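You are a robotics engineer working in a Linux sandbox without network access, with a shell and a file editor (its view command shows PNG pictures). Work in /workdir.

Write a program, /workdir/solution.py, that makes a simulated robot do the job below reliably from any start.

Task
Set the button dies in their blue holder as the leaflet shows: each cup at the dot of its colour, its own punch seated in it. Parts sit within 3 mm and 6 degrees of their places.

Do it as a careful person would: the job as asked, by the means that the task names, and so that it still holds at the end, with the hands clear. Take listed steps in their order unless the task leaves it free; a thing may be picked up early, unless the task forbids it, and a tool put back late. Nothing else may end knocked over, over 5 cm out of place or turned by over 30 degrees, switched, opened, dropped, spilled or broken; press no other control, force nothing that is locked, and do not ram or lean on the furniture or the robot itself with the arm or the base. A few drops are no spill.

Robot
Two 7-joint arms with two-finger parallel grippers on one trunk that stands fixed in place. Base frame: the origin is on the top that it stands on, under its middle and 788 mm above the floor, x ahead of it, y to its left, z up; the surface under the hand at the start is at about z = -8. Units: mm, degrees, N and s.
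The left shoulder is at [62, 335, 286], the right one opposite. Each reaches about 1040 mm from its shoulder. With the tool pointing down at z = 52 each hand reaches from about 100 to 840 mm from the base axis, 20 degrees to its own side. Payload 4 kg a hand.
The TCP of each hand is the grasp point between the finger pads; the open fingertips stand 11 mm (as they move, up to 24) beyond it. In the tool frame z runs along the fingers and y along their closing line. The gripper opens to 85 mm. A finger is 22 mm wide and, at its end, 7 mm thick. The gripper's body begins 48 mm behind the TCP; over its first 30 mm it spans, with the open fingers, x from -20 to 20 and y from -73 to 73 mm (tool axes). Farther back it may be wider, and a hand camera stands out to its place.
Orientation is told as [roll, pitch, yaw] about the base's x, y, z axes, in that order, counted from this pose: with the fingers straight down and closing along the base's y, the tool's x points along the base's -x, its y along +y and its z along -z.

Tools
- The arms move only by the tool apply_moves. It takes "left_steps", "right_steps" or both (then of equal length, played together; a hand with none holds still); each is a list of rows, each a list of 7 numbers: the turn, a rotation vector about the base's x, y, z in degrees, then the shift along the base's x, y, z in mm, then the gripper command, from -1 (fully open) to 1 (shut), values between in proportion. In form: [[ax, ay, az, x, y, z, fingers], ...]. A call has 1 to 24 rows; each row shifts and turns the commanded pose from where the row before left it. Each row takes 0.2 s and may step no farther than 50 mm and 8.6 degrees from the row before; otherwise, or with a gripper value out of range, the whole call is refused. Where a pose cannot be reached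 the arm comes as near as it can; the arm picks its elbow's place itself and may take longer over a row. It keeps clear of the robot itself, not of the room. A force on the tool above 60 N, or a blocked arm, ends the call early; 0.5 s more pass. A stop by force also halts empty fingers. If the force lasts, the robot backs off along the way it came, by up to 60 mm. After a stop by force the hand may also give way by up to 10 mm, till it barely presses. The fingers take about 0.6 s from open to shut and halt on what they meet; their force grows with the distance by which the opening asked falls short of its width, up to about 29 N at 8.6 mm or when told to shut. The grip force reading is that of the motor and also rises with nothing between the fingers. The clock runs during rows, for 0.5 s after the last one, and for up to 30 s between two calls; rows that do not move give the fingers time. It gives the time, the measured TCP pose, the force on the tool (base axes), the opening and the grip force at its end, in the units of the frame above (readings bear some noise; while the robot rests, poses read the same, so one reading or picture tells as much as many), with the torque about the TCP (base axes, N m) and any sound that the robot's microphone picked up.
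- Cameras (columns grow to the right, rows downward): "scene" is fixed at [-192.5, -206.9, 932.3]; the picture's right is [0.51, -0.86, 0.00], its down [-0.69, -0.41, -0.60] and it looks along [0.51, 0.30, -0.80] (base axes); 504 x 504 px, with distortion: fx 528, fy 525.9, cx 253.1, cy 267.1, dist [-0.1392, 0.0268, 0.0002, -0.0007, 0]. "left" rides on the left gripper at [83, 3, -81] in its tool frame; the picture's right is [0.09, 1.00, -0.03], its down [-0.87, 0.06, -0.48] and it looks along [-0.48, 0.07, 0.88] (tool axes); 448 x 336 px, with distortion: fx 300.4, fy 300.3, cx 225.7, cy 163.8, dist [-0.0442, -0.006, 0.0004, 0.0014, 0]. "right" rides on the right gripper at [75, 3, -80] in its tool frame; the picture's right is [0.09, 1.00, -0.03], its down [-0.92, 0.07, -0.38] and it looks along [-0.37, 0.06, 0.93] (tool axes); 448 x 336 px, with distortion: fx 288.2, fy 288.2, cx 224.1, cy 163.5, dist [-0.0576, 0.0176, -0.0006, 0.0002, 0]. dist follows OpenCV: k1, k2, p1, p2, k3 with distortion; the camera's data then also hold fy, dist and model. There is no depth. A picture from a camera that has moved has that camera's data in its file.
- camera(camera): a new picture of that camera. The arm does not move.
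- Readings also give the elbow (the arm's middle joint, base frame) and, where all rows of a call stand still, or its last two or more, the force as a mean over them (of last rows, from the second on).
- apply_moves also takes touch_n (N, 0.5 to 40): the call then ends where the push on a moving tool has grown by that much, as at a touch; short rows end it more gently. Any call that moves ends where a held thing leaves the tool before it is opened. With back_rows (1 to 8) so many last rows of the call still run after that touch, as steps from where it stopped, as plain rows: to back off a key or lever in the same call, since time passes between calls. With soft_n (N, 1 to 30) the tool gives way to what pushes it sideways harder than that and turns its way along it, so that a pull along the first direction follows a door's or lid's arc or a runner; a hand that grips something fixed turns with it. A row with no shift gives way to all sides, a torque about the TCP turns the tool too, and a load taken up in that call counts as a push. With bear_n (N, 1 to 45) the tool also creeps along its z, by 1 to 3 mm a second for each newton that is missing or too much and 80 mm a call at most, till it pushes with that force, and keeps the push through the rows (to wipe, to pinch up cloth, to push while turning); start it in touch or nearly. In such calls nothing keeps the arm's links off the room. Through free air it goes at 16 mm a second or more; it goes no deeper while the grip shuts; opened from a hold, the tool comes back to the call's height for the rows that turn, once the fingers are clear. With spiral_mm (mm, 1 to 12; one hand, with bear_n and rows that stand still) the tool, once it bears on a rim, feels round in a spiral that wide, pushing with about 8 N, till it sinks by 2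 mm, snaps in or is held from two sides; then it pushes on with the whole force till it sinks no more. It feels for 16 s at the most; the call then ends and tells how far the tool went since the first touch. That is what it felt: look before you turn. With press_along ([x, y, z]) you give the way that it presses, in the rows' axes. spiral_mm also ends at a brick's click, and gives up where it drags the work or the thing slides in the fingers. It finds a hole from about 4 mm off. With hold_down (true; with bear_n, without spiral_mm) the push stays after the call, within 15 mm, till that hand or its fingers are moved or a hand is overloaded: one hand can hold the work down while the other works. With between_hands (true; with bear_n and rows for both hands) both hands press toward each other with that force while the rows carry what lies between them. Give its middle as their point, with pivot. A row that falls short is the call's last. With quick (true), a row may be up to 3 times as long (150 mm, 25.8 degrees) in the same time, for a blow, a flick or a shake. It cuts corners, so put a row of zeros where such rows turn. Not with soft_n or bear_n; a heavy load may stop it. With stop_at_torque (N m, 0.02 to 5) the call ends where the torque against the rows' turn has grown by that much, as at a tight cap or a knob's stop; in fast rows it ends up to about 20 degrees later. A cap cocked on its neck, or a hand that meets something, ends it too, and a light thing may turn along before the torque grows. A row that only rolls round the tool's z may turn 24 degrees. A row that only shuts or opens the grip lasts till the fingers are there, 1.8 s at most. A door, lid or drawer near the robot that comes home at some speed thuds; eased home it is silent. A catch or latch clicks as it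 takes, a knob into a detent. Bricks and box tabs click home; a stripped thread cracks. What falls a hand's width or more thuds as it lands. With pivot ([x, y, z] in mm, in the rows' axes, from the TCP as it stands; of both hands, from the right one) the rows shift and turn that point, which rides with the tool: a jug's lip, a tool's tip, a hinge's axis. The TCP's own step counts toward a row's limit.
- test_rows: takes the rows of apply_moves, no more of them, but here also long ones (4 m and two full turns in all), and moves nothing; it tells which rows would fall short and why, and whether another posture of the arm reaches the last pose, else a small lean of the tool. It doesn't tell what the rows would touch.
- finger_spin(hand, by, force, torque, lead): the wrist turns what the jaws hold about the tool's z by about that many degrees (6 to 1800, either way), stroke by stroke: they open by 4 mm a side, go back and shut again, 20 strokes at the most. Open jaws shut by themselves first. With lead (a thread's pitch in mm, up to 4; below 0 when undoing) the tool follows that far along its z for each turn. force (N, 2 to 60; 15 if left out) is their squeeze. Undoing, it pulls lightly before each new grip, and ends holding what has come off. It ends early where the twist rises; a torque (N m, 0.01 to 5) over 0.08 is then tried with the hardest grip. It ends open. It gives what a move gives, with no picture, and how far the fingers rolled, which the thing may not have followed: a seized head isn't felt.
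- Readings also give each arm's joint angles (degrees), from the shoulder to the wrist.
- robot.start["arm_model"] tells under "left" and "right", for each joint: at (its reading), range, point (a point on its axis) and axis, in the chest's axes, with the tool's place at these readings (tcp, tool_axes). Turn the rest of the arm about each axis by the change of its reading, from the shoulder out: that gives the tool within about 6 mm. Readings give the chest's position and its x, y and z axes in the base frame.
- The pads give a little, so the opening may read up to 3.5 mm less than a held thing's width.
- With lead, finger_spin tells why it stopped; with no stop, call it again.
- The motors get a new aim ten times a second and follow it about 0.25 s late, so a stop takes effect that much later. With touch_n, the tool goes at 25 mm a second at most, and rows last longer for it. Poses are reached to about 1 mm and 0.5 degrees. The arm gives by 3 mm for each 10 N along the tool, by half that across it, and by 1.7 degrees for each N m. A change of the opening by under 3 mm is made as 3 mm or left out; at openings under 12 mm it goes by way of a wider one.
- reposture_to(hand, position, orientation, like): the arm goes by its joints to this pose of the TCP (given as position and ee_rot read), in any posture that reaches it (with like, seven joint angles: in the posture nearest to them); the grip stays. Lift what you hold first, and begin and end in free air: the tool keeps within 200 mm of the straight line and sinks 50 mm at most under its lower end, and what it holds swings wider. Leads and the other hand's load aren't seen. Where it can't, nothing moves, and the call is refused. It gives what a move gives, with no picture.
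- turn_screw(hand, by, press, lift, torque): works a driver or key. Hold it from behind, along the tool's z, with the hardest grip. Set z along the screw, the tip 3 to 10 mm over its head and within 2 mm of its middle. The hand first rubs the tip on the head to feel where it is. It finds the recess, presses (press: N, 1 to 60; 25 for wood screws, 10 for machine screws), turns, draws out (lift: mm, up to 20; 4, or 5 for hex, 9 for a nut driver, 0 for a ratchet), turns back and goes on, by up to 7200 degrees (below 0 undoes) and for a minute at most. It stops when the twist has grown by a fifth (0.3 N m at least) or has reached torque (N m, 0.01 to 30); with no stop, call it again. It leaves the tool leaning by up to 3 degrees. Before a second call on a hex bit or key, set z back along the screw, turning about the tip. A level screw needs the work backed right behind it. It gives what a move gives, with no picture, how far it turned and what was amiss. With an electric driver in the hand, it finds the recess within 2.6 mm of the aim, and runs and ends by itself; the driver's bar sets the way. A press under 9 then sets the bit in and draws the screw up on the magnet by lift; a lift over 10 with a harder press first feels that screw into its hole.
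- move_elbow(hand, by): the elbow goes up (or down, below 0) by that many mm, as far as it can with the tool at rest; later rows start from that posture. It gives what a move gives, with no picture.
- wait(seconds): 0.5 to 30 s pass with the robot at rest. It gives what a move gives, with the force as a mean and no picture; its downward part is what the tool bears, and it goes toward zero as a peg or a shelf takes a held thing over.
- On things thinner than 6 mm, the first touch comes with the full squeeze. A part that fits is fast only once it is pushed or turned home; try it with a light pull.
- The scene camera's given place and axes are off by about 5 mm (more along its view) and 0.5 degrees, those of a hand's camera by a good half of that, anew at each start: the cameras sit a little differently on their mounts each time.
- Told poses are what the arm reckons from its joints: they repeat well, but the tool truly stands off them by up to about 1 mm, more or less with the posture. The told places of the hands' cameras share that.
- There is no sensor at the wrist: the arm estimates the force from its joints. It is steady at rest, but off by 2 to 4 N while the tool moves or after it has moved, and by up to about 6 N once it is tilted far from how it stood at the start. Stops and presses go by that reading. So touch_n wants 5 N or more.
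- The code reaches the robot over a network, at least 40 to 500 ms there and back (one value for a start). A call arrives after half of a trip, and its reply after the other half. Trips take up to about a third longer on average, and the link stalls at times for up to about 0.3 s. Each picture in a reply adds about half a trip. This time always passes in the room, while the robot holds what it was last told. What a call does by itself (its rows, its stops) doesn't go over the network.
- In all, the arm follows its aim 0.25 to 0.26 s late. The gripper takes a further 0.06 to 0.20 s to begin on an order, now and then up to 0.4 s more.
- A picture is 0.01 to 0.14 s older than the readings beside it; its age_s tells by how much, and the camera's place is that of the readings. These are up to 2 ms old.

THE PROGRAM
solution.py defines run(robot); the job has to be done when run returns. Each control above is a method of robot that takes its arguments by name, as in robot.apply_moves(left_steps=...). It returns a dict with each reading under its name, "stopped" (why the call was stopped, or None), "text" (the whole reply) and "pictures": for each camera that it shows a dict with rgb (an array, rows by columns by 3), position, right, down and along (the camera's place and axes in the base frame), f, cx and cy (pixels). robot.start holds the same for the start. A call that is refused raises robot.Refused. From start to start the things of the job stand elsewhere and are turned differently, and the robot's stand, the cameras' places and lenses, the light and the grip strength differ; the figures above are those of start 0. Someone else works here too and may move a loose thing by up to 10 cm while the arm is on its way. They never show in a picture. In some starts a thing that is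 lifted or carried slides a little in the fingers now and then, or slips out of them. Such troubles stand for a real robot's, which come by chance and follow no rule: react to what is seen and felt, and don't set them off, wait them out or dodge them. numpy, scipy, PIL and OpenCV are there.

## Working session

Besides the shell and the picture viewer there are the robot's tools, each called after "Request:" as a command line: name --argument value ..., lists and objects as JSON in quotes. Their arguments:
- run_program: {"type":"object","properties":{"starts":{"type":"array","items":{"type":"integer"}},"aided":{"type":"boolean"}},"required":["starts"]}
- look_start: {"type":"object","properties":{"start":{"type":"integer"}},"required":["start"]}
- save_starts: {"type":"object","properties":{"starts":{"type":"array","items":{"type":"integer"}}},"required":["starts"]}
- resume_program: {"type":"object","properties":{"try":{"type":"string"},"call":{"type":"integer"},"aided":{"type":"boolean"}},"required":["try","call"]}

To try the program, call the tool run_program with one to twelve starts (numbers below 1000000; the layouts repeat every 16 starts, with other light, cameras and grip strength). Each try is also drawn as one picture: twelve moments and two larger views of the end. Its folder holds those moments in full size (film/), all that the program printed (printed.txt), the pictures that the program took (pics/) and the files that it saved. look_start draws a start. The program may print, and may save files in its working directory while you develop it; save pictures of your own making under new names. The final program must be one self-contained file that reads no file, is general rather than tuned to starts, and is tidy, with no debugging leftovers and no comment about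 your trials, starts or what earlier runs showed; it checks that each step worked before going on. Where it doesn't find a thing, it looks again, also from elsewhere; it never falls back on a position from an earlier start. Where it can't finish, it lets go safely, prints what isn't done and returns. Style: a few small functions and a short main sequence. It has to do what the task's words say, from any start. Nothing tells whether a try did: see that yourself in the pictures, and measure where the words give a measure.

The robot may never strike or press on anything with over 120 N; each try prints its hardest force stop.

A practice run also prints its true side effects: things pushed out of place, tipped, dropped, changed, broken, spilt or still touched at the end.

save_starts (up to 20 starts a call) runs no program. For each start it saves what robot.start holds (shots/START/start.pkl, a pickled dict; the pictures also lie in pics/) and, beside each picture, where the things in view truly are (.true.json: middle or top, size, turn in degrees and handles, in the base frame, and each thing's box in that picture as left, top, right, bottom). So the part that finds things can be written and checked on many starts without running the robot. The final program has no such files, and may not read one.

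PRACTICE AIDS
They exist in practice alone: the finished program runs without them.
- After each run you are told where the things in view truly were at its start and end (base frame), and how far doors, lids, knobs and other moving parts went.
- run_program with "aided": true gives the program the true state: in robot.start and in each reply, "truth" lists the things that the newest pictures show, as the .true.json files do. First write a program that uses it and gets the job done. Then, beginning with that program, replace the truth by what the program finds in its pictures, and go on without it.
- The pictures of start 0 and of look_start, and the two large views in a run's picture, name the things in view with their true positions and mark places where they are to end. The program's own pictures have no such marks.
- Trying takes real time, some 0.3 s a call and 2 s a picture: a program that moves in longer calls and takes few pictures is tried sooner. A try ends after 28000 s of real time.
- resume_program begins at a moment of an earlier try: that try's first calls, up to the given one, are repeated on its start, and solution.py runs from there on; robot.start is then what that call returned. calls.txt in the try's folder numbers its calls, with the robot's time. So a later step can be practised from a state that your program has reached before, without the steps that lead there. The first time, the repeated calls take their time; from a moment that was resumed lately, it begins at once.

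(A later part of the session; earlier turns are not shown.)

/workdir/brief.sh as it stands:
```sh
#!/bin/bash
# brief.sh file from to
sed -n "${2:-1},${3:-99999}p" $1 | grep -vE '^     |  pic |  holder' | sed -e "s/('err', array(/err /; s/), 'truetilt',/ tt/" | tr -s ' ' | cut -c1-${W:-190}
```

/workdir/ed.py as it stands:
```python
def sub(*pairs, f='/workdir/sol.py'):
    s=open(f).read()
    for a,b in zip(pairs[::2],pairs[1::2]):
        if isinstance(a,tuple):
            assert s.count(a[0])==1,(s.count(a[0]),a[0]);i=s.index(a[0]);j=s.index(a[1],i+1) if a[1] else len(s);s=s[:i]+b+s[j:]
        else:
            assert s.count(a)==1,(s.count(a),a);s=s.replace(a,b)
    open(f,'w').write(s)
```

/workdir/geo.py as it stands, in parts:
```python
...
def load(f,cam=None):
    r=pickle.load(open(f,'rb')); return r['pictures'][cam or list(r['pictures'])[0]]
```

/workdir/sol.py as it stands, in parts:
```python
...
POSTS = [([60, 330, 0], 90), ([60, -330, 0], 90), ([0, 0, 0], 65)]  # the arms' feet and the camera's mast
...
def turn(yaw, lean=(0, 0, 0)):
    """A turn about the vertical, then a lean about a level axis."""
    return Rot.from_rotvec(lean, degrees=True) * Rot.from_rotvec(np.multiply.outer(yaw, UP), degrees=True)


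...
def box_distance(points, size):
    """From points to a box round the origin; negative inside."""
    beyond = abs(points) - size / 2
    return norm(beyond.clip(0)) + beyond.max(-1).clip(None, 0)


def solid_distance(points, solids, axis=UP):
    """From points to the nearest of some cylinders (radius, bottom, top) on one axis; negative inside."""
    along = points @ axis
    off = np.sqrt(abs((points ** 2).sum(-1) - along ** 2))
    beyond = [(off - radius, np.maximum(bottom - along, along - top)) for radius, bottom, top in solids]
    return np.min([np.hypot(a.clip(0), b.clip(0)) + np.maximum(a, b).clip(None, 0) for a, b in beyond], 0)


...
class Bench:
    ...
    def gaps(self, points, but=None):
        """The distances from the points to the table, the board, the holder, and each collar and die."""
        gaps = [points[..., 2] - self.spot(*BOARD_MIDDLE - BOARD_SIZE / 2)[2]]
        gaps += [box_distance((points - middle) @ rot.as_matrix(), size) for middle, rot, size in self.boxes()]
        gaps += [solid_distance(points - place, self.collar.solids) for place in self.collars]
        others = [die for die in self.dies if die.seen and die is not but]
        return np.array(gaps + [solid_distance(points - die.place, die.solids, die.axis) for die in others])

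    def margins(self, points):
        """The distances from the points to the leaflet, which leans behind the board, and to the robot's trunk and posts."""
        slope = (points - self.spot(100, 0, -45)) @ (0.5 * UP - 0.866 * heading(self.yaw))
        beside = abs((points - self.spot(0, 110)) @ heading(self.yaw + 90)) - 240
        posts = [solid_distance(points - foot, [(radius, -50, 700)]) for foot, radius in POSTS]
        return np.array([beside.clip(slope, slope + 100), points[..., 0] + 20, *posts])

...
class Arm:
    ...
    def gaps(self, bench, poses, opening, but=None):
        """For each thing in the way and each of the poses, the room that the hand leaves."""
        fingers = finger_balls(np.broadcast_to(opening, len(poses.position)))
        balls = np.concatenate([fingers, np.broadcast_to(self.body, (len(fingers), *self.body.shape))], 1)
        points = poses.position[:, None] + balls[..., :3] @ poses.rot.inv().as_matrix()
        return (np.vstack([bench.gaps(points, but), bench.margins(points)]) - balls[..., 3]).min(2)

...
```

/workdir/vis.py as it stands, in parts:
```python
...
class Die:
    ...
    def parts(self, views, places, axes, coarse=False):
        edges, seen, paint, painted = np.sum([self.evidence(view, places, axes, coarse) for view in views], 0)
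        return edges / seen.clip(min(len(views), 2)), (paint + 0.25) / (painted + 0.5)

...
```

```bash
cd /workdir && python - <<'EOF'
from ed import sub
sub("room = np.minimum(room, bench.gaps(load, self.load).min((1, 2)))","room = np.r_[room, bench.gaps(load, self.load).min((1, 2))]",
"        except Trouble as trouble:\n            print(f\"{die.name}: {trouble}\")\n            let_go","        except (Trouble, arm.robot.Refused) as trouble:\n            print(f\"{die.name}: {trouble}\")\n            let_go")
EOF
cat sol.py dev.py > solution.py
for s in 100 101 102 103 104 105 106 107; do echo $s $(grep -c 'NOTE.* 3 ok' runs/015_start$s/out.txt) $(grep 'NOTE.* 3 ok' runs/015_start$s/out.txt | awk '{printf "%s/%s ", $6,$8}'); done; ./brief.sh runs/015_start107/out.txt | head -30
```

```text
100 10 0.42/0.26 0.41/0.22 0.38/0.24 0.43/0.20 0.38/0.15 0.38/0.27 0.34/0.18 0.36/0.24 0.31/0.20 0.38/0.20
101 10 0.36/0.22 0.39/0.25 0.34/0.20 0.40/0.26 0.41/0.21 0.24/0.17 0.32/0.19 0.31/0.16 0.28/0.18 0.33/0.19
102 10 0.44/0.25 0.44/0.23 0.39/0.27 0.43/0.24 0.41/0.21 0.33/0.27 0.31/0.19 0.29/0.17 0.28/0.19 0.33/0.18
103 10 0.36/0.26 0.41/0.24 0.34/0.23 0.42/0.22 0.36/0.19 0.35/0.28 0.31/0.21 0.34/0.21 0.29/0.18 0.30/0.20
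104 10 0.43/0.24 0.41/0.23 0.36/0.26 0.40/0.24 0.43/0.21 0.34/0.26 0.34/0.21 0.31/0.17 0.34/0.21 0.33/0.20
105 10 0.39/0.22 0.42/0.21 0.34/0.22 0.37/0.21 0.41/0.19 0.38/0.27 0.39/0.22 0.31/0.18 0.31/0.16 0.38/0.19
106 10 0.40/0.25 0.40/0.22 0.35/0.23 0.44/0.23 0.37/0.18 0.37/0.25 0.35/0.19 0.33/0.21 0.28/0.15 0.35/0.20
107 10 0.34/0.21 0.41/0.22 0.37/0.25 0.41/0.18 0.38/0.16 0.39/0.31 0.37/0.20 0.25/0.17 0.31/0.18 0.35/0.19
CAL [-0.8 -0.6 2.6 -0.6 0.3 0.2 0. -0.1 0.1 0. -0. 0. -0. ] [226.1 -57. 47.3 239.1 148.5 47.3]
 collars []
 NOTE black punch 3 ok 0.34 rival 0.21 black cup [ 155.2 -232.1 45. ] tilt 0 az 0 offseat [ -99.7 -165.7 -35.4] err [ 0.2, -0.1, -0.3] tt 0)
 NOTE blue punch 3 ok 0.41 rival 0.22 black cup [ 247.2 -186.7 45.8] tilt 0 az 0 offseat [ -11.3 -175.3 -34.7] err [ 0.2, -0.7, 0.4] tt 0)
 NOTE green punch 3 ok 0.37 rival 0.25 green cup [ 299.9 -236.7 45.5] tilt 0 az 0 offseat [ 38.2 -277.5 -34.9] err [-0.1, -0.7, 0.2] tt 0)
 NOTE yellow punch 3 ok 0.41 rival 0.18 red punch [ 303.9 -175.3 45.5] tilt 0 az 0 offseat [ 38.9 -266.1 -34.9] err [-0.1, -1.3, 0.1] tt 0)
 NOTE red punch 3 ok 0.38 rival 0.16 green cup [ 198. -127. 45.4] tilt 0 az 0 offseat [ -69.9 -266.1 -35. ] err [1., 0., 0.] tt 0)
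 collars [[207.0, 299.0, 41.0]]
 NOTE black cup 3 ok 0.39 rival 0.31 black punch [320.6 217.3 61. ] tilt 0 az 0 offseat [ 65.7 283.7 -5.7] err [ 0.6, -0.7, 0.6] tt 0)
 NOTE blue cup 3 ok 0.37 rival 0.20 blue punch [265.1 259.3 61. ] tilt 0 az 0 offseat [ 6.7 270.7 -5.6] err [ 1.1, -0.7, 0.7] tt 0)
 NOTE green cup 3 ok 0.25 rival 0.17 green punch [223.4 272.1 58.8] tilt 0 az 0 offseat [-38.3 231.4 -7.8] err [ 1.4, -0.9, 0.5] tt 0)
 NOTE yellow cup 3 ok 0.31 rival 0.18 yellow punch [203.1 228.5 61. ] tilt 0 az 0 offseat [-61.9 137.7 -5.6] err [ 1.1, -0.5, 0.7] tt 0)
 NOTE red cup 3 ok 0.35 rival 0.19 red punch [325.3 290.4 61. ] tilt 0 az 0 offseat [ 57.4 151.3 -5.7] err [ 1.3, -0.6, 0.7] tt 0)
== yellow cup cpu 32
 PLAN yellow cup lean [0. 0. 0.] [0. 0. 7.1] w 26.3 44.3 take [ 0. 0. -93.6] put [ 0. 0. -93.6] goal [265. 90.8 66.7] [0. 0. 1.] SEAT
 NOTE yellow cup 1 ok 0.34 rival 0.19 red cup [202.9 228.8 61. ] tilt 0 az 0 offseat [-62.1 138. -5.6] err [ 0.9, -0.2, 0.7] tt 0)
Traceback (most recent call last):
 File "solution.py", line 1012, in run
 try: _run(robot)
 File "solution.py", line 949, in run
 set_dies(right, bench, cups)
 ~~~~~~~~^^^^^^^^^^^^^^^^^^^^
 File "solution.py", line 935, in set_dies
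 set_die(arm, bench, die)
 ~~~~~~~^^^^^^^^^^^^^^^^^
 File "solution.py", line 974, in g
 r = f(*a, **k)
 File "solution.py", line 911, in set_die
 move(arm, bench, die)
 ~~~~^^^^^^^^^^^^^^^^^
```

Request:
run_program --starts '[106,107]' --aided true

```text
start 106: the program ran to its end; ended at 518 s after 260 calls; force stops 0; side effects: none; picture: runs/016_start106/film.png
truly, at the start (base frame, mm): red cup die middle [433.0, 227.0, 32.0], turned 47.0 degrees; red punch die middle [239.0, -173.0, 33.0], turned 104.0 degrees; yellow cup die middle [287.0, 198.0, 33.0], turned -100.0 degrees; yellow punch die middle [354.0, -184.0, 33.0], turned -38.0 degrees; green cup die middle [351.0, 221.0, 33.0], turned 3.0 degrees; green punch die middle [280.0, -227.0, 33.0], turned -24.0 degrees; blue cup die middle [299.0, 264.0, 33.0], turned -64.0 degrees; blue punch die middle [340.0, -237.0, 33.0], turned -168.0 degrees; black cup die middle [400.0, 175.0, 33.0], turned -100.0 degrees; black punch die middle [198.0, -233.0, 33.0], turned -6.0 degrees; coat button middle [418.0, 642.0, -2.0], turned -113.0 degrees; button dish middle [400.0, 630.0, 4.0], turned 170.0 degrees; coat button middle [413.0, 612.0, -2.0], turned -112.0 degrees; coat button middle [388.0, 647.0, -2.0], turned -97.0 degrees; coat button middle [382.0, 617.0, -2.0], turned -88.0 degrees; sewing box right lid middle [680.0, 668.0, 96.0], turned to -0.0 degrees (shut 0.0, open 115.0)
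truly, at the end (base frame, mm): red cup die middle [341.0, 104.0, 39.0], turned 2.0 degrees; red punch die middle [341.0, 104.0, 66.0], turned 98.0 degrees; yellow cup die middle [332.0, 58.0, 39.0], turned -100.0 degrees; yellow punch die middle [332.0, 57.0, 66.0], turned -38.0 degrees; green cup die middle [325.0, 10.0, 39.0], turned 3.0 degrees; green punch die middle [325.0, 10.0, 66.0], turned -24.0 degrees; blue cup die middle [316.0, -41.0, 39.0], turned -64.0 degrees; blue punch die middle [316.0, -41.0, 66.0], turned -168.0 degrees; black cup die middle [307.0, -93.0, 39.0], turned -100.0 degrees; black punch die middle [307.0, -93.0, 66.0], turned -36.0 degrees; presser foot lever middle [316.0, -607.0, 177.0], turned to 48.0 degrees (shut 0.0, open 50.0); sewing machine needle bar middle [296.0, -654.0, 151.0], slid to 0.0 (shut 0.0, open 24.0); sewing machine middle [303.0, -774.0, 151.0], turned -100.0 degrees; thread spool middle [333.0, -510.0, 17.0], turned -104.0 degrees; bobbin winder start key middle [430.0, -455.0, 34.0], slid to -0.0 (shut 0.0, open 2.0); bobbin winder spindle middle [465.0, -492.0, 35.0], turned to -0.0 degrees (shut 0.0, open 360.0)
truly, parts that move: sewing box right lid turns from 0 (shut) to 115 (open) degrees: -0 at the start, -0 to -0 on the way, -0 at the end; iron heat dial turns from 0 (shut) to 270 (open) degrees: 0 at the start, 0 to 0 on the way, 0 at the end; bobbin winder start key slides from 0 (shut) to 2 (open) mm: -0 at the start, -0 to -0 on the way, -0 at the end; presser foot lever turns from 0 (shut) to 50 (open) degrees: 48 at the start, 48 to 48 on the way, 48 at the end; sewing machine needle bar slides from 0 (shut) to 24 (open) mm: 0 at the start, 0 to 0 on the way, 0 at the end; bobbin winder spindle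 turns from 0 (shut) to 360 (open) degrees: -0 at the start, -0 to -0 on the way, -0 at the end
red punch: the fingers did not get it
All cups and punches are seated.
 cpu 122

start 107: the program ran to its end; ended at 577 s after 265 calls; force stops 0; side effects: none; picture: runs/016_start107/film.png
truly, at the start (base frame, mm): red cup die middle [324.0, 291.0, 43.0], turned 117.0 degrees; red punch die middle [197.0, -127.0, 42.0], turned -16.0 degrees; yellow cup die middle [202.0, 229.0, 43.0], turned -19.0 degrees; yellow punch die middle [304.0, -174.0, 42.0], turned 120.0 degrees; green cup die middle [222.0, 273.0, 41.0], turned -44.0 degrees; green punch die middle [300.0, -236.0, 42.0], turned 180.0 degrees; blue cup die middle [264.0, 260.0, 43.0], turned 160.0 degrees; blue punch die middle [247.0, -186.0, 42.0], turned -123.0 degrees; black cup die middle [320.0, 218.0, 43.0], turned -160.0 degrees; black punch die middle [155.0, -232.0, 42.0], turned -86.0 degrees; die set leaflet middle [463.0, 134.0, 132.0], turned -93.0 degrees; die holder middle [256.0, 35.0, 35.0], turned -93.0 degrees; green work board middle [251.0, 36.0, 20.0], turned -93.0 degrees; iron heat dial middle [410.0, 437.0, 78.0], turned to 0.0 degrees (shut 0.0, open 270.0); starch bottle middle [538.0, -141.0, 111.0], turned -135.0 degrees; iron middle [395.0, 438.0, 75.0], turned -3.0 degrees
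truly, at the end (base frame, mm): red cup die middle [267.0, 140.0, 48.0], turned 117.0 degrees; red punch die middle [267.0, 140.0, 76.0], turned -15.0 degrees; yellow cup die middle [264.0, 91.0, 48.0], turned -18.0 degrees; yellow punch die middle [265.0, 91.0, 76.0], turned 120.0 degrees; green cup die middle [261.0, 41.0, 48.0], turned 75.0 degrees; green punch die middle [261.0, 41.0, 76.0], turned -180.0 degrees; blue cup die middle [258.0, -11.0, 48.0], turned 160.0 degrees; blue punch die middle [258.0, -11.0, 76.0], turned -126.0 degrees; black cup die middle [255.0, -66.0, 48.0], turned -160.0 degrees; black punch die middle [255.0, -67.0, 76.0], turned 166.0 degrees; presser foot lever middle [320.0, -573.0, 185.0], turned to 48.0 degrees (shut 0.0, open 50.0); sewing machine needle bar middle [306.0, -622.0, 159.0], slid to 0.0 (shut 0.0, open 24.0); iron heat dial middle [410.0, 437.0, 78.0], turned to 0.0 degrees (shut 0.0, open 270.0); sewing machine middle [326.0, -740.0, 159.0], turned -93.0 degrees; thread spool middle [269.0, -455.0, 25.0], turned -84.0 degrees; bobbin winder start key middle [417.0, -410.0, 42.0], slid to -0.0 (shut 0.0, open 2.0)
truly, parts that move: iron heat dial turns from 0 (shut) to 270 (open) degrees: 0 at the start, 0 to 0 on the way, 0 at the end; sewing box right lid turns from 0 (shut) to 115 (open) degrees: -0 at the start, -0 to -0 on the way, -0 at the end; bobbin winder start key slides from 0 (shut) to 2 (open) mm: -0 at the start, -0 to -0 on the way, -0 at the end; bobbin winder spindle turns from 0 (shut) to 360 (open) degrees: -0 at the start, -0 to -0 on the way, -0 at the end; presser foot lever turns from 0 (shut) to 50 (open) degrees: 48 at the start, 48 to 48 on the way, 48 at the end; sewing machine needle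 bar slides from 0 (shut) to 24 (open) mm: 0 at the start, 0 to 0 on the way, 0 at the end
red punch: it slipped out of the fingers
All cups and punches are seated.
 cpu 122
```

```bash
cd /workdir; W=150 ./brief.sh runs/016_start107/out.txt | grep -v PLAN | sed -n 14,200p | cut -c1-150 | sed -e 's/tilt 0 az 0//; s/ tt 0)//' | head -90
```

```text
== yellow cup cpu 30
 NOTE yellow cup 1 ok 0.33 rival 0.17 red cup [203.6 228.7 60.7]  offseat [-61.6 137.8 -6.1] err [ 1.6, -0.3, 0.3]
 TOUCH -0.5
INSERT yellow cup slid -0.5 high -0.5
 NOTE yellow cup 1 ok seated 0.33 rival 0.17 yellow punch [265.2 91.4 66.8]  offseat [0.4 0.4 0. ] err [1.2, 0.4, 1.5]
== green cup cpu 33
 NOTE green cup 1 ok 0.33 rival 0.20 green punch [222.8 272.6 58.7]  offseat [-38.8 231.7 -8.1] err [ 0.8, -0.4, 0.4]
 TOUCH -1.1
INSERT green cup slid -1.5 high -1.1
 NOTE green cup 1 ok seated 0.35 rival 0.23 blue cup [261.4 40.8 66.8]  offseat [-0.5 0. 0. ] err [ 0.4, -0.2, 1.5]
== blue cup cpu 36
 NOTE blue cup 1 ok 0.40 rival 0.22 green cup [265.1 259.6 60.8]  offseat [ 6.4 270.9 -6. ] err [ 1.1, -0.4, 0.4]
 TOUCH -0.8
INSERT blue cup slid 0.5 high -0.8
 NOTE blue cup 1 ok seated 0.35 rival 0.20 black cup [259.2 -11. 66.8]  offseat [0.1 0.2 0. ] err [ 1.2, -0. , 1.5]
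== black cup cpu 39
 NOTE black cup 1 ok 0.37 rival 0.29 black punch [321.1 217.9 61.1]  offseat [ 65.6 284.3 -5.8] err [ 1.1, -0.1, 0.7]
 TOUCH -0.5
INSERT black cup slid 0.0 high -0.5
 NOTE black cup 1 ok seated 0.34 rival 0.25 black punch [255.9 -66.1 66.8]  offseat [0.1 0.4 0. ] err [ 0.9, -0.1, 1.5]
== red cup cpu 42
 NOTE red cup 1 ok 0.38 rival 0.17 red punch [325.2 290.6 61. ]  offseat [ 56.7 151.2 -5.8] err [ 1.2, -0.4, 0.6]
 TOUCH -0.3
INSERT red cup slid 0.5 high -0.3
 NOTE red cup 1 ok seated 0.34 rival 0.18 yellow cup [268.3 139.3 66.8]  offseat [0.5 0.1 0. ] err [1.3, 0.3, 1.5]
 NOTE black cup 3 ok seated 0.33 rival 0.21 black punch [255.5 -66.3 66. ]  offseat [ 0.1 0. -0.9] err [ 0.5, -0.3, 0.6]
 NOTE blue cup 3 ok seated 0.33 rival 0.22 black punch [259. -11.3 65.8]  offseat [ 0.2 -0. -1. ] err [ 1. , -0.3, 0.5]
 NOTE green cup 3 ok seated 0.32 rival 0.23 blue cup [261.7 40.4 66. ]  offseat [-0.3 -0.5 -0.9] err [ 0.7, -0.6, 0.6]
 NOTE yellow cup 3 ok seated 0.36 rival 0.23 blue cup [265.5 91.2 66.2]  offseat [ 0.4 0.1 -0.6] err [1.5, 0.2, 0.8]
 NOTE red cup 3 ok seated 0.31 rival 0.17 blue cup [268.8 139.6 65.7]  offseat [ 0.7 0.1 -1.1] err [1.8, 0.6, 0.3]
CAL [-0.1 1.1 -2.7 -0.1 0. 0.3 0. 0.1 0. -0. 0. 0. 0. ] [226.3 -57.5 46.9 238.6 149.2 46.9]
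 collars [[207.0, 299.0, 40.0]]
 NOTE black punch 3 ok 0.39 rival 0.24 black cup [ 155.8 -232.3 45. ]  offseat [ -99.4 -165.6 -35.1] err [ 0.8, -0.3, -0.4]
 NOTE blue punch 3 ok 0.42 rival 0.23 blue cup [ 247.6 -186.3 45.8]  offseat [ -11. -174.8 -34.3] err [ 0.6, -0.3, 0.5]
 NOTE green punch 3 ok 0.40 rival 0.27 green cup [ 300.8 -236.4 45.5]  offseat [ 39.1 -277.3 -34.6] err [ 0.8, -0.4, 0.1]
 NOTE yellow punch 3 ok 0.42 rival 0.21 yellow cup [ 304.5 -174.5 46. ]  offseat [ 39.8 -265.8 -34.1] err [ 0.5, -0.5, 0.6]
 NOTE red punch 3 ok 0.38 rival 0.17 yellow punch [ 198.2 -126.5 45.6]  offseat [ -69.3 -266.5 -34.5] err [1.2, 0.5, 0.2]
== red punch cpu 70
 NOTE red punch 1 ok 0.37 rival 0.18 red cup [ 198.2 -126.7 45.6]  offseat [ -69.3 -266.6 -34.5] err [1.2, 0.3, 0.2]
red punch: it slipped out of the fingers
 collars [[207.0, 299.0, 40.0]]
 NOTE red punch 3 ok 0.39 rival 0.16 yellow punch [193. 16.8 45.8]  offseat [ -74.6 -122.8 -34.3] err [ 1. , -0.2, 0.4]
 NOTE red punch 3 ok 0.39 rival 0.16 red cup [193. 17.1 46. ]  offseat [ -74.7 -122.5 -34.1] err [1. , 0.1, 0.6]
 NOTE red punch 1 ok 0.41 rival 0.21 red cup [193.2 16.8 46. ]  offseat [ -74.5 -122.8 -34.1] err [ 1.2, -0.2, 0.6]
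 TOUCH -0.0
INSERT red punch slid -0.5 high -0.0
 NOTE red punch 1 ok seated 0.44 rival 0.22 red cup [267.8 140. 80.1]  offseat [0.4 0.2 0. ] err [ 0.8, -0. , 0.7]
== blue punch cpu 103
 NOTE blue punch 1 ok 0.43 rival 0.23 blue cup [ 247.7 -186.3 45.8]  offseat [ -10.3 -174.6 -34.3] err [ 0.7, -0.3, 0.5]
 TOUCH 3.0
INSERT blue punch slid 3.5 high 3.0
 NOTE blue punch 1 ok seated 0.45 rival 0.31 blue cup [258.3 -11.6 80.1]  offseat [-0.5 -0.5 0. ] err [ 0.3, -0.6, 0.7]
== black punch cpu 106
 NOTE black punch 1 ok 0.48 rival 0.28 black cup [ 155.4 -231.9 45. ]  offseat [-100.1 -165.6 -35.1] err [ 0.4, 0.1, -0.4]
 TOUCH 1.5
INSERT black punch slid 1.5 high 1.5
 NOTE black punch 1 ok seated 0.43 rival 0.26 black cup [255.4 -67.2 80.1]  offseat [-0.2 -0.9 0. ] err [ 0.4, -0.2, 0.7]
== yellow punch cpu 109
 NOTE yellow punch 1 ok 0.41 rival 0.24 yellow cup [ 304.4 -174.4 46. ]  offseat [ 39.7 -266.1 -34.1] err [ 0.4, -0.4, 0.6]
 TOUCH -0.0
INSERT yellow punch slid -0.5 high -0.0
 NOTE yellow punch 1 ok seated 0.46 rival 0.26 yellow cup [265.2 90.6 80.1]  offseat [ 0.9 -0.8 0. ] err [ 0.2, -0.4, 0.7]
== green punch cpu 112
 NOTE green punch 1 ok 0.42 rival 0.24 green cup [ 300.4 -235.8 45.5]  offseat [ 38.9 -276.8 -34.6] err [0.4, 0.2, 0.1]
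 TOUCH -0.7
INSERT green punch slid 0.0 high -0.7
 NOTE green punch 1 ok seated 0.43 rival 0.24 green cup [261.7 41. 80.1]  offseat [-0.1 0. 0. ] err [ 0.7, -0. , 0.7]
 NOTE black punch 3 ok seated 0.34 rival 0.17 black cup [255.4 -67.1 80.2]  offseat [-0. -0.3 0.1] err [ 0.4, -0.1, 0.9]
 NOTE blue punch 3 ok seated 0.40 rival 0.25 blue cup [258.1 -11.6 80.2]  offseat [-0.7 -0. 0.1] err [ 0.1, -0.6, 0.9]
 NOTE green punch 3 ok seated 0.35 rival 0.17 blue cup [261.5 41. 80.2]  offseat [-0.3 0.1 0.1] err [ 0.5, -0. , 0.9]
 NOTE yellow punch 3 ok seated 0.39 rival 0.17 yellow cup [265.5 90.7 80. ]  offseat [ 0.7 -0.5 -0.1] err [ 0.5, -0.3, 0.6]
 NOTE red punch 3 ok seated 0.38 rival 0.16 red cup [267.9 140.4 79.7]  offseat [ 0.4 0.5 -0.4] err [0.9, 0.4, 0.4]
All cups and punches are seated.
```

View /workdir/runs/016_start107/film.png

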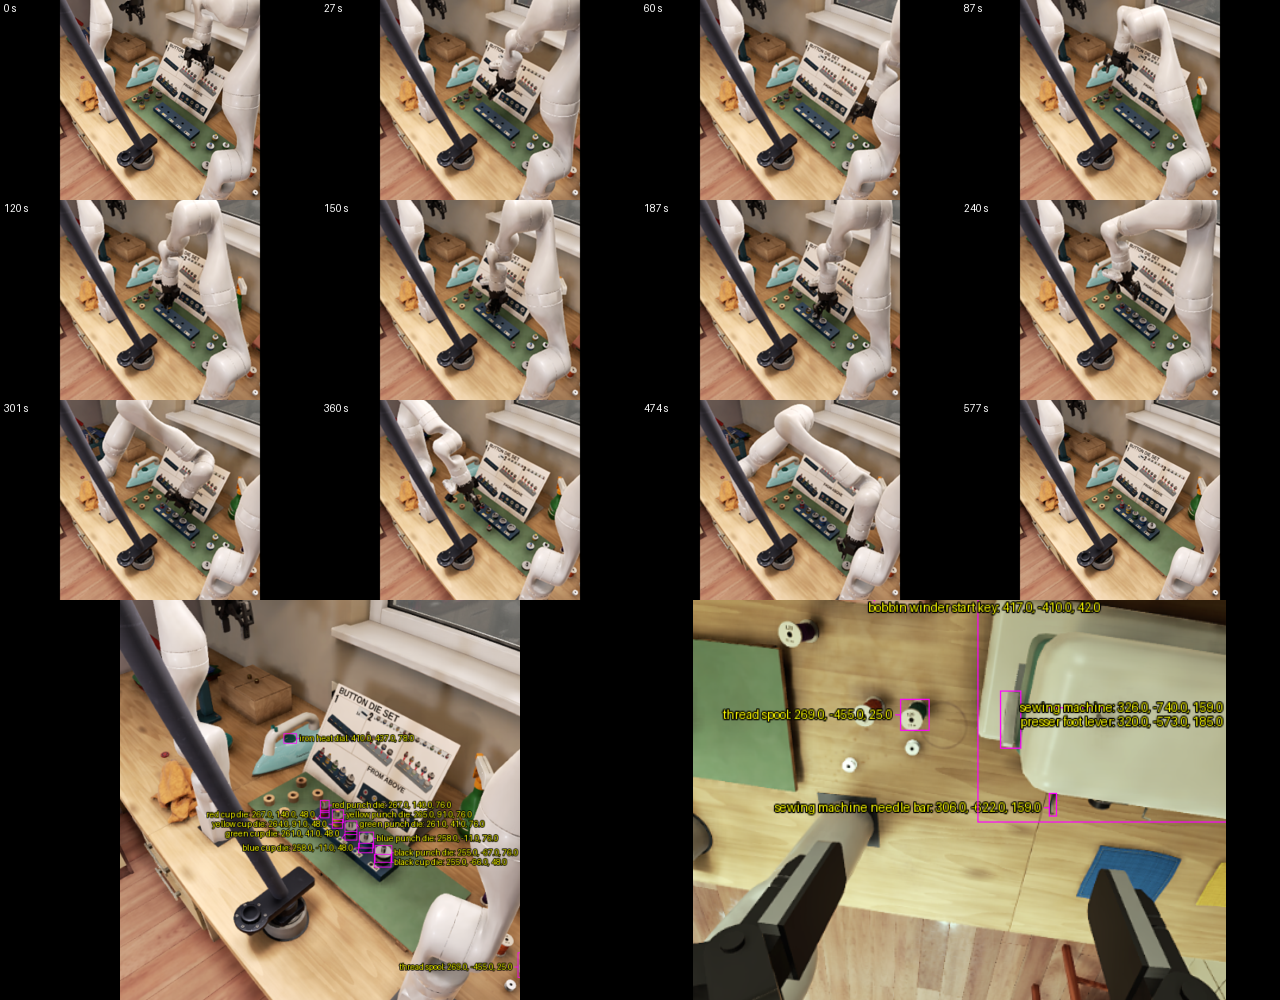

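```bash
cd /workdir && cat > t40.py <<'EOF'
import json,glob,numpy as np,collections
from sol import turn
D=collections.defaultdict(list)
for d in glob.glob('shots/*'):
    T={}
    for f in glob.glob(d+'/**/*.true.json',recursive=True):
        j=json.load(open(f))
        for t in (j['things'] if isinstance(j,dict) else j): T[t['name']]=t
    if 'die holder' not in T: continue
    h=T['die holder'];k=[x for x in h if 'turn' in x or 'yaw' in x][0]
    for n,t in T.items():
        if 'die' in n and 'leaflet' not in n or 'centre' not in t: continue
        p=turn(-(h[k]+90)).apply(np.array(t['centre'],float)-h['centre'])
        D[n].append([*p,*(t.get('size') or [0,0,0]),(t.get(k,0) or 0)-h[k]-90])
np.set_printoptions(suppress=True,precision=0,linewidth=200)
for n,v in D.items(): print(n,len(v),np.min(v,0),np.max(v,0))
EOF
python t40.py
```

```text
green work board 15 [ -5.  -1. -16. 580. 211.  40. -90.] [ -5.   1. -14. 615. 223.  43. -90.]
starch bottle trigger 9 [ 269. -162.  143.    0.    0.    0.   -6.] [359. -83. 145.   0.   0.   0.  12.]
die set leaflet 16 [199. 108.  96. 420. 193. 265. -90.] [221. 112.  98. 420. 193. 265. -90.]
iron heat dial 15 [127. 409.  42.   0.   0.   0.  -9.] [153. 411.  44.   0.   0.   0.  12.]
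starch bottle 6 [ 296. -196.   76.   99.   52.  225. -138.] [ 353. -113.   78.   99.   52.  225.  -78.]
iron 10 [113. 410.  39. 280. 115. 151.   0.] [135. 411.  41. 280. 115. 151.   0.]
iron plug 3 [403. 469.  74.  36.  40.  43. -90.] [404. 471.  75.  36.  40.  43. -90.]
sewing box right lid 3 [243. 715.  67.   0.   0.   0.  -8.] [260. 717.  70.   0.   0.   0.   9.]
iron cord 1 [330. 448. -13.   0.   0.   0.  -8.] [330. 448. -13.   0.   0.   0.  -8.]
coat button 6 [ -37.  613.  -29.   22.   22.    4. -103.] [ 16. 614. -28.  28.  28.   4. -79.]
button dish 1 [-22. 630. -21. 120. 114.  27. 180.] [-22. 630. -21. 120. 114.  27. 180.]
```

```bash
cd /workdir && python - <<'EOF'
from ed import sub
sub(("    def margins(self","    def free_spots"),
'''    def margins(self, points):
        """The distances from the points to the leaflet behind the board, the things beside it, and the robot's own parts."""
        local = (points - self.origin) @ turn(self.yaw).as_matrix()
        slope = (local - [100, 0, -45]) @ [-0.866, 0, 0.5]
        leaflet = (abs(local[..., 1] - 110) - 240).clip(slope, slope + 100)
        things = [box_distance(local - middle, size) for middle, size in KEEP_OUT]
        posts = [solid_distance(points - foot, [(radius, -50, 700)]) for foot, radius in POSTS]
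        return np.array([leaflet, *things, points[..., 0] + 20, *posts])

''',
"PAD, WRIST =","""KEEP_OUT = np.array([[(125, 420, 0), (330, 160, 220)],  # middle and size, from the holder's top, of the iron's corner,
                     [(0, -520, 0), (600, 260, 80)],  # of the spools'
                     [(0, -770, 0), (600, 400, 580)]])  # and of the sewing machine's
PAD, WRIST =""")
EOF
python t33.py 1 2; cat sol.py dev.py > solution.py;  ./brief.sh runs/016_start106/out.txt | grep -B6 -A8 'did not get'
```

```text
1 blue cup holder [276. 106.] at [-72. -12.  -6.] tilt 90 az 29: [35/55 seat] 2s
2 yellow cup holder [254.  24.] at [-1. 91. 13.] tilt 90 az -17: [45/45 seat] 2s
 NOTE green punch 3 ok 0.37 rival 0.27 green cup [ 279.5 -226.5 35.9] tilt 0 az 0 offseat [ -44.6 -236.1 -34.2] err [-0.5, 0.5, -0.4] tt 0)
 NOTE yellow punch 3 ok 0.41 rival 0.20 yellow cup [ 353.4 -184.5 35.6] tilt 0 az 0 offseat [ 20.6 -242.1 -34.5] err [-0.6, -0.5, -0.7] tt 0)
 NOTE red punch 3 ok 0.38 rival 0.16 green cup [ 239.2 -172.7 35.6] tilt 0 az 0 offseat [-101.5 -277. -34.5] err [ 0.2, 0.3, -0.7] tt 0)
== red punch cpu 71
 PLAN red punch lean [0. 0. 0.] [ 0. 0. 26.5] w 11.2 29.2 take [ 0. 0. 80.2] put [ 0. 0. 80.2] goal [340.7 104.3 70.1] [0. 0. 1.] SEAT
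 NOTE red punch 1 ok 0.40 rival 0.18 red cup [ 239.2 -172.4 35.6] tilt 0 az 0 offseat [-101.5 -276.6 -34.5] err [ 0.2, 0.6, -0.7] tt 0)
red punch: the fingers did not get it
 collars [[412.0, 245.0, 32.0]]
 NOTE red punch 3 ok 0.40 rival 0.16 red cup [ 216.6 -109.3 35.6] tilt 0 az 0 offseat [-126.3 -212.4 -34.5] err [ 0.6, -0.3, -0.7] tt 0)
 NOTE red punch 3 ok 0.39 rival 0.18 red cup [ 216.1 -109. 35.8] tilt 0 az 0 offseat [-126.7 -212.1 -34.3] err [ 0.1, 0. , -0.5] tt 0)
 PLAN red punch lean [0. 0. 0.] [ 0. 0. 26.5] w 11.2 29.2 take [ 0. 0. 80.2] put [ 0. 0. 80.2] goal [342.9 103.1 70.1] [0. 0. 1.] SEAT
 NOTE red punch 1 ok 0.39 rival 0.18 red cup [ 216.4 -108.4 35.8] tilt 0 az 0 offseat [-126.5 -211.5 -34.3] err [ 0.4, 0.6, -0.5] tt 0)
 TOUCH -1.3
INSERT red punch slid 0.0 high -1.3
 NOTE red punch 1 ok seated 0.41 rival 0.20 red cup [340.4 104.6 70.1] tilt 0 az 0 offseat [ 0.5 -0.2 0. ] err [-0.6, 0.6, 0.8] tt 0)
```

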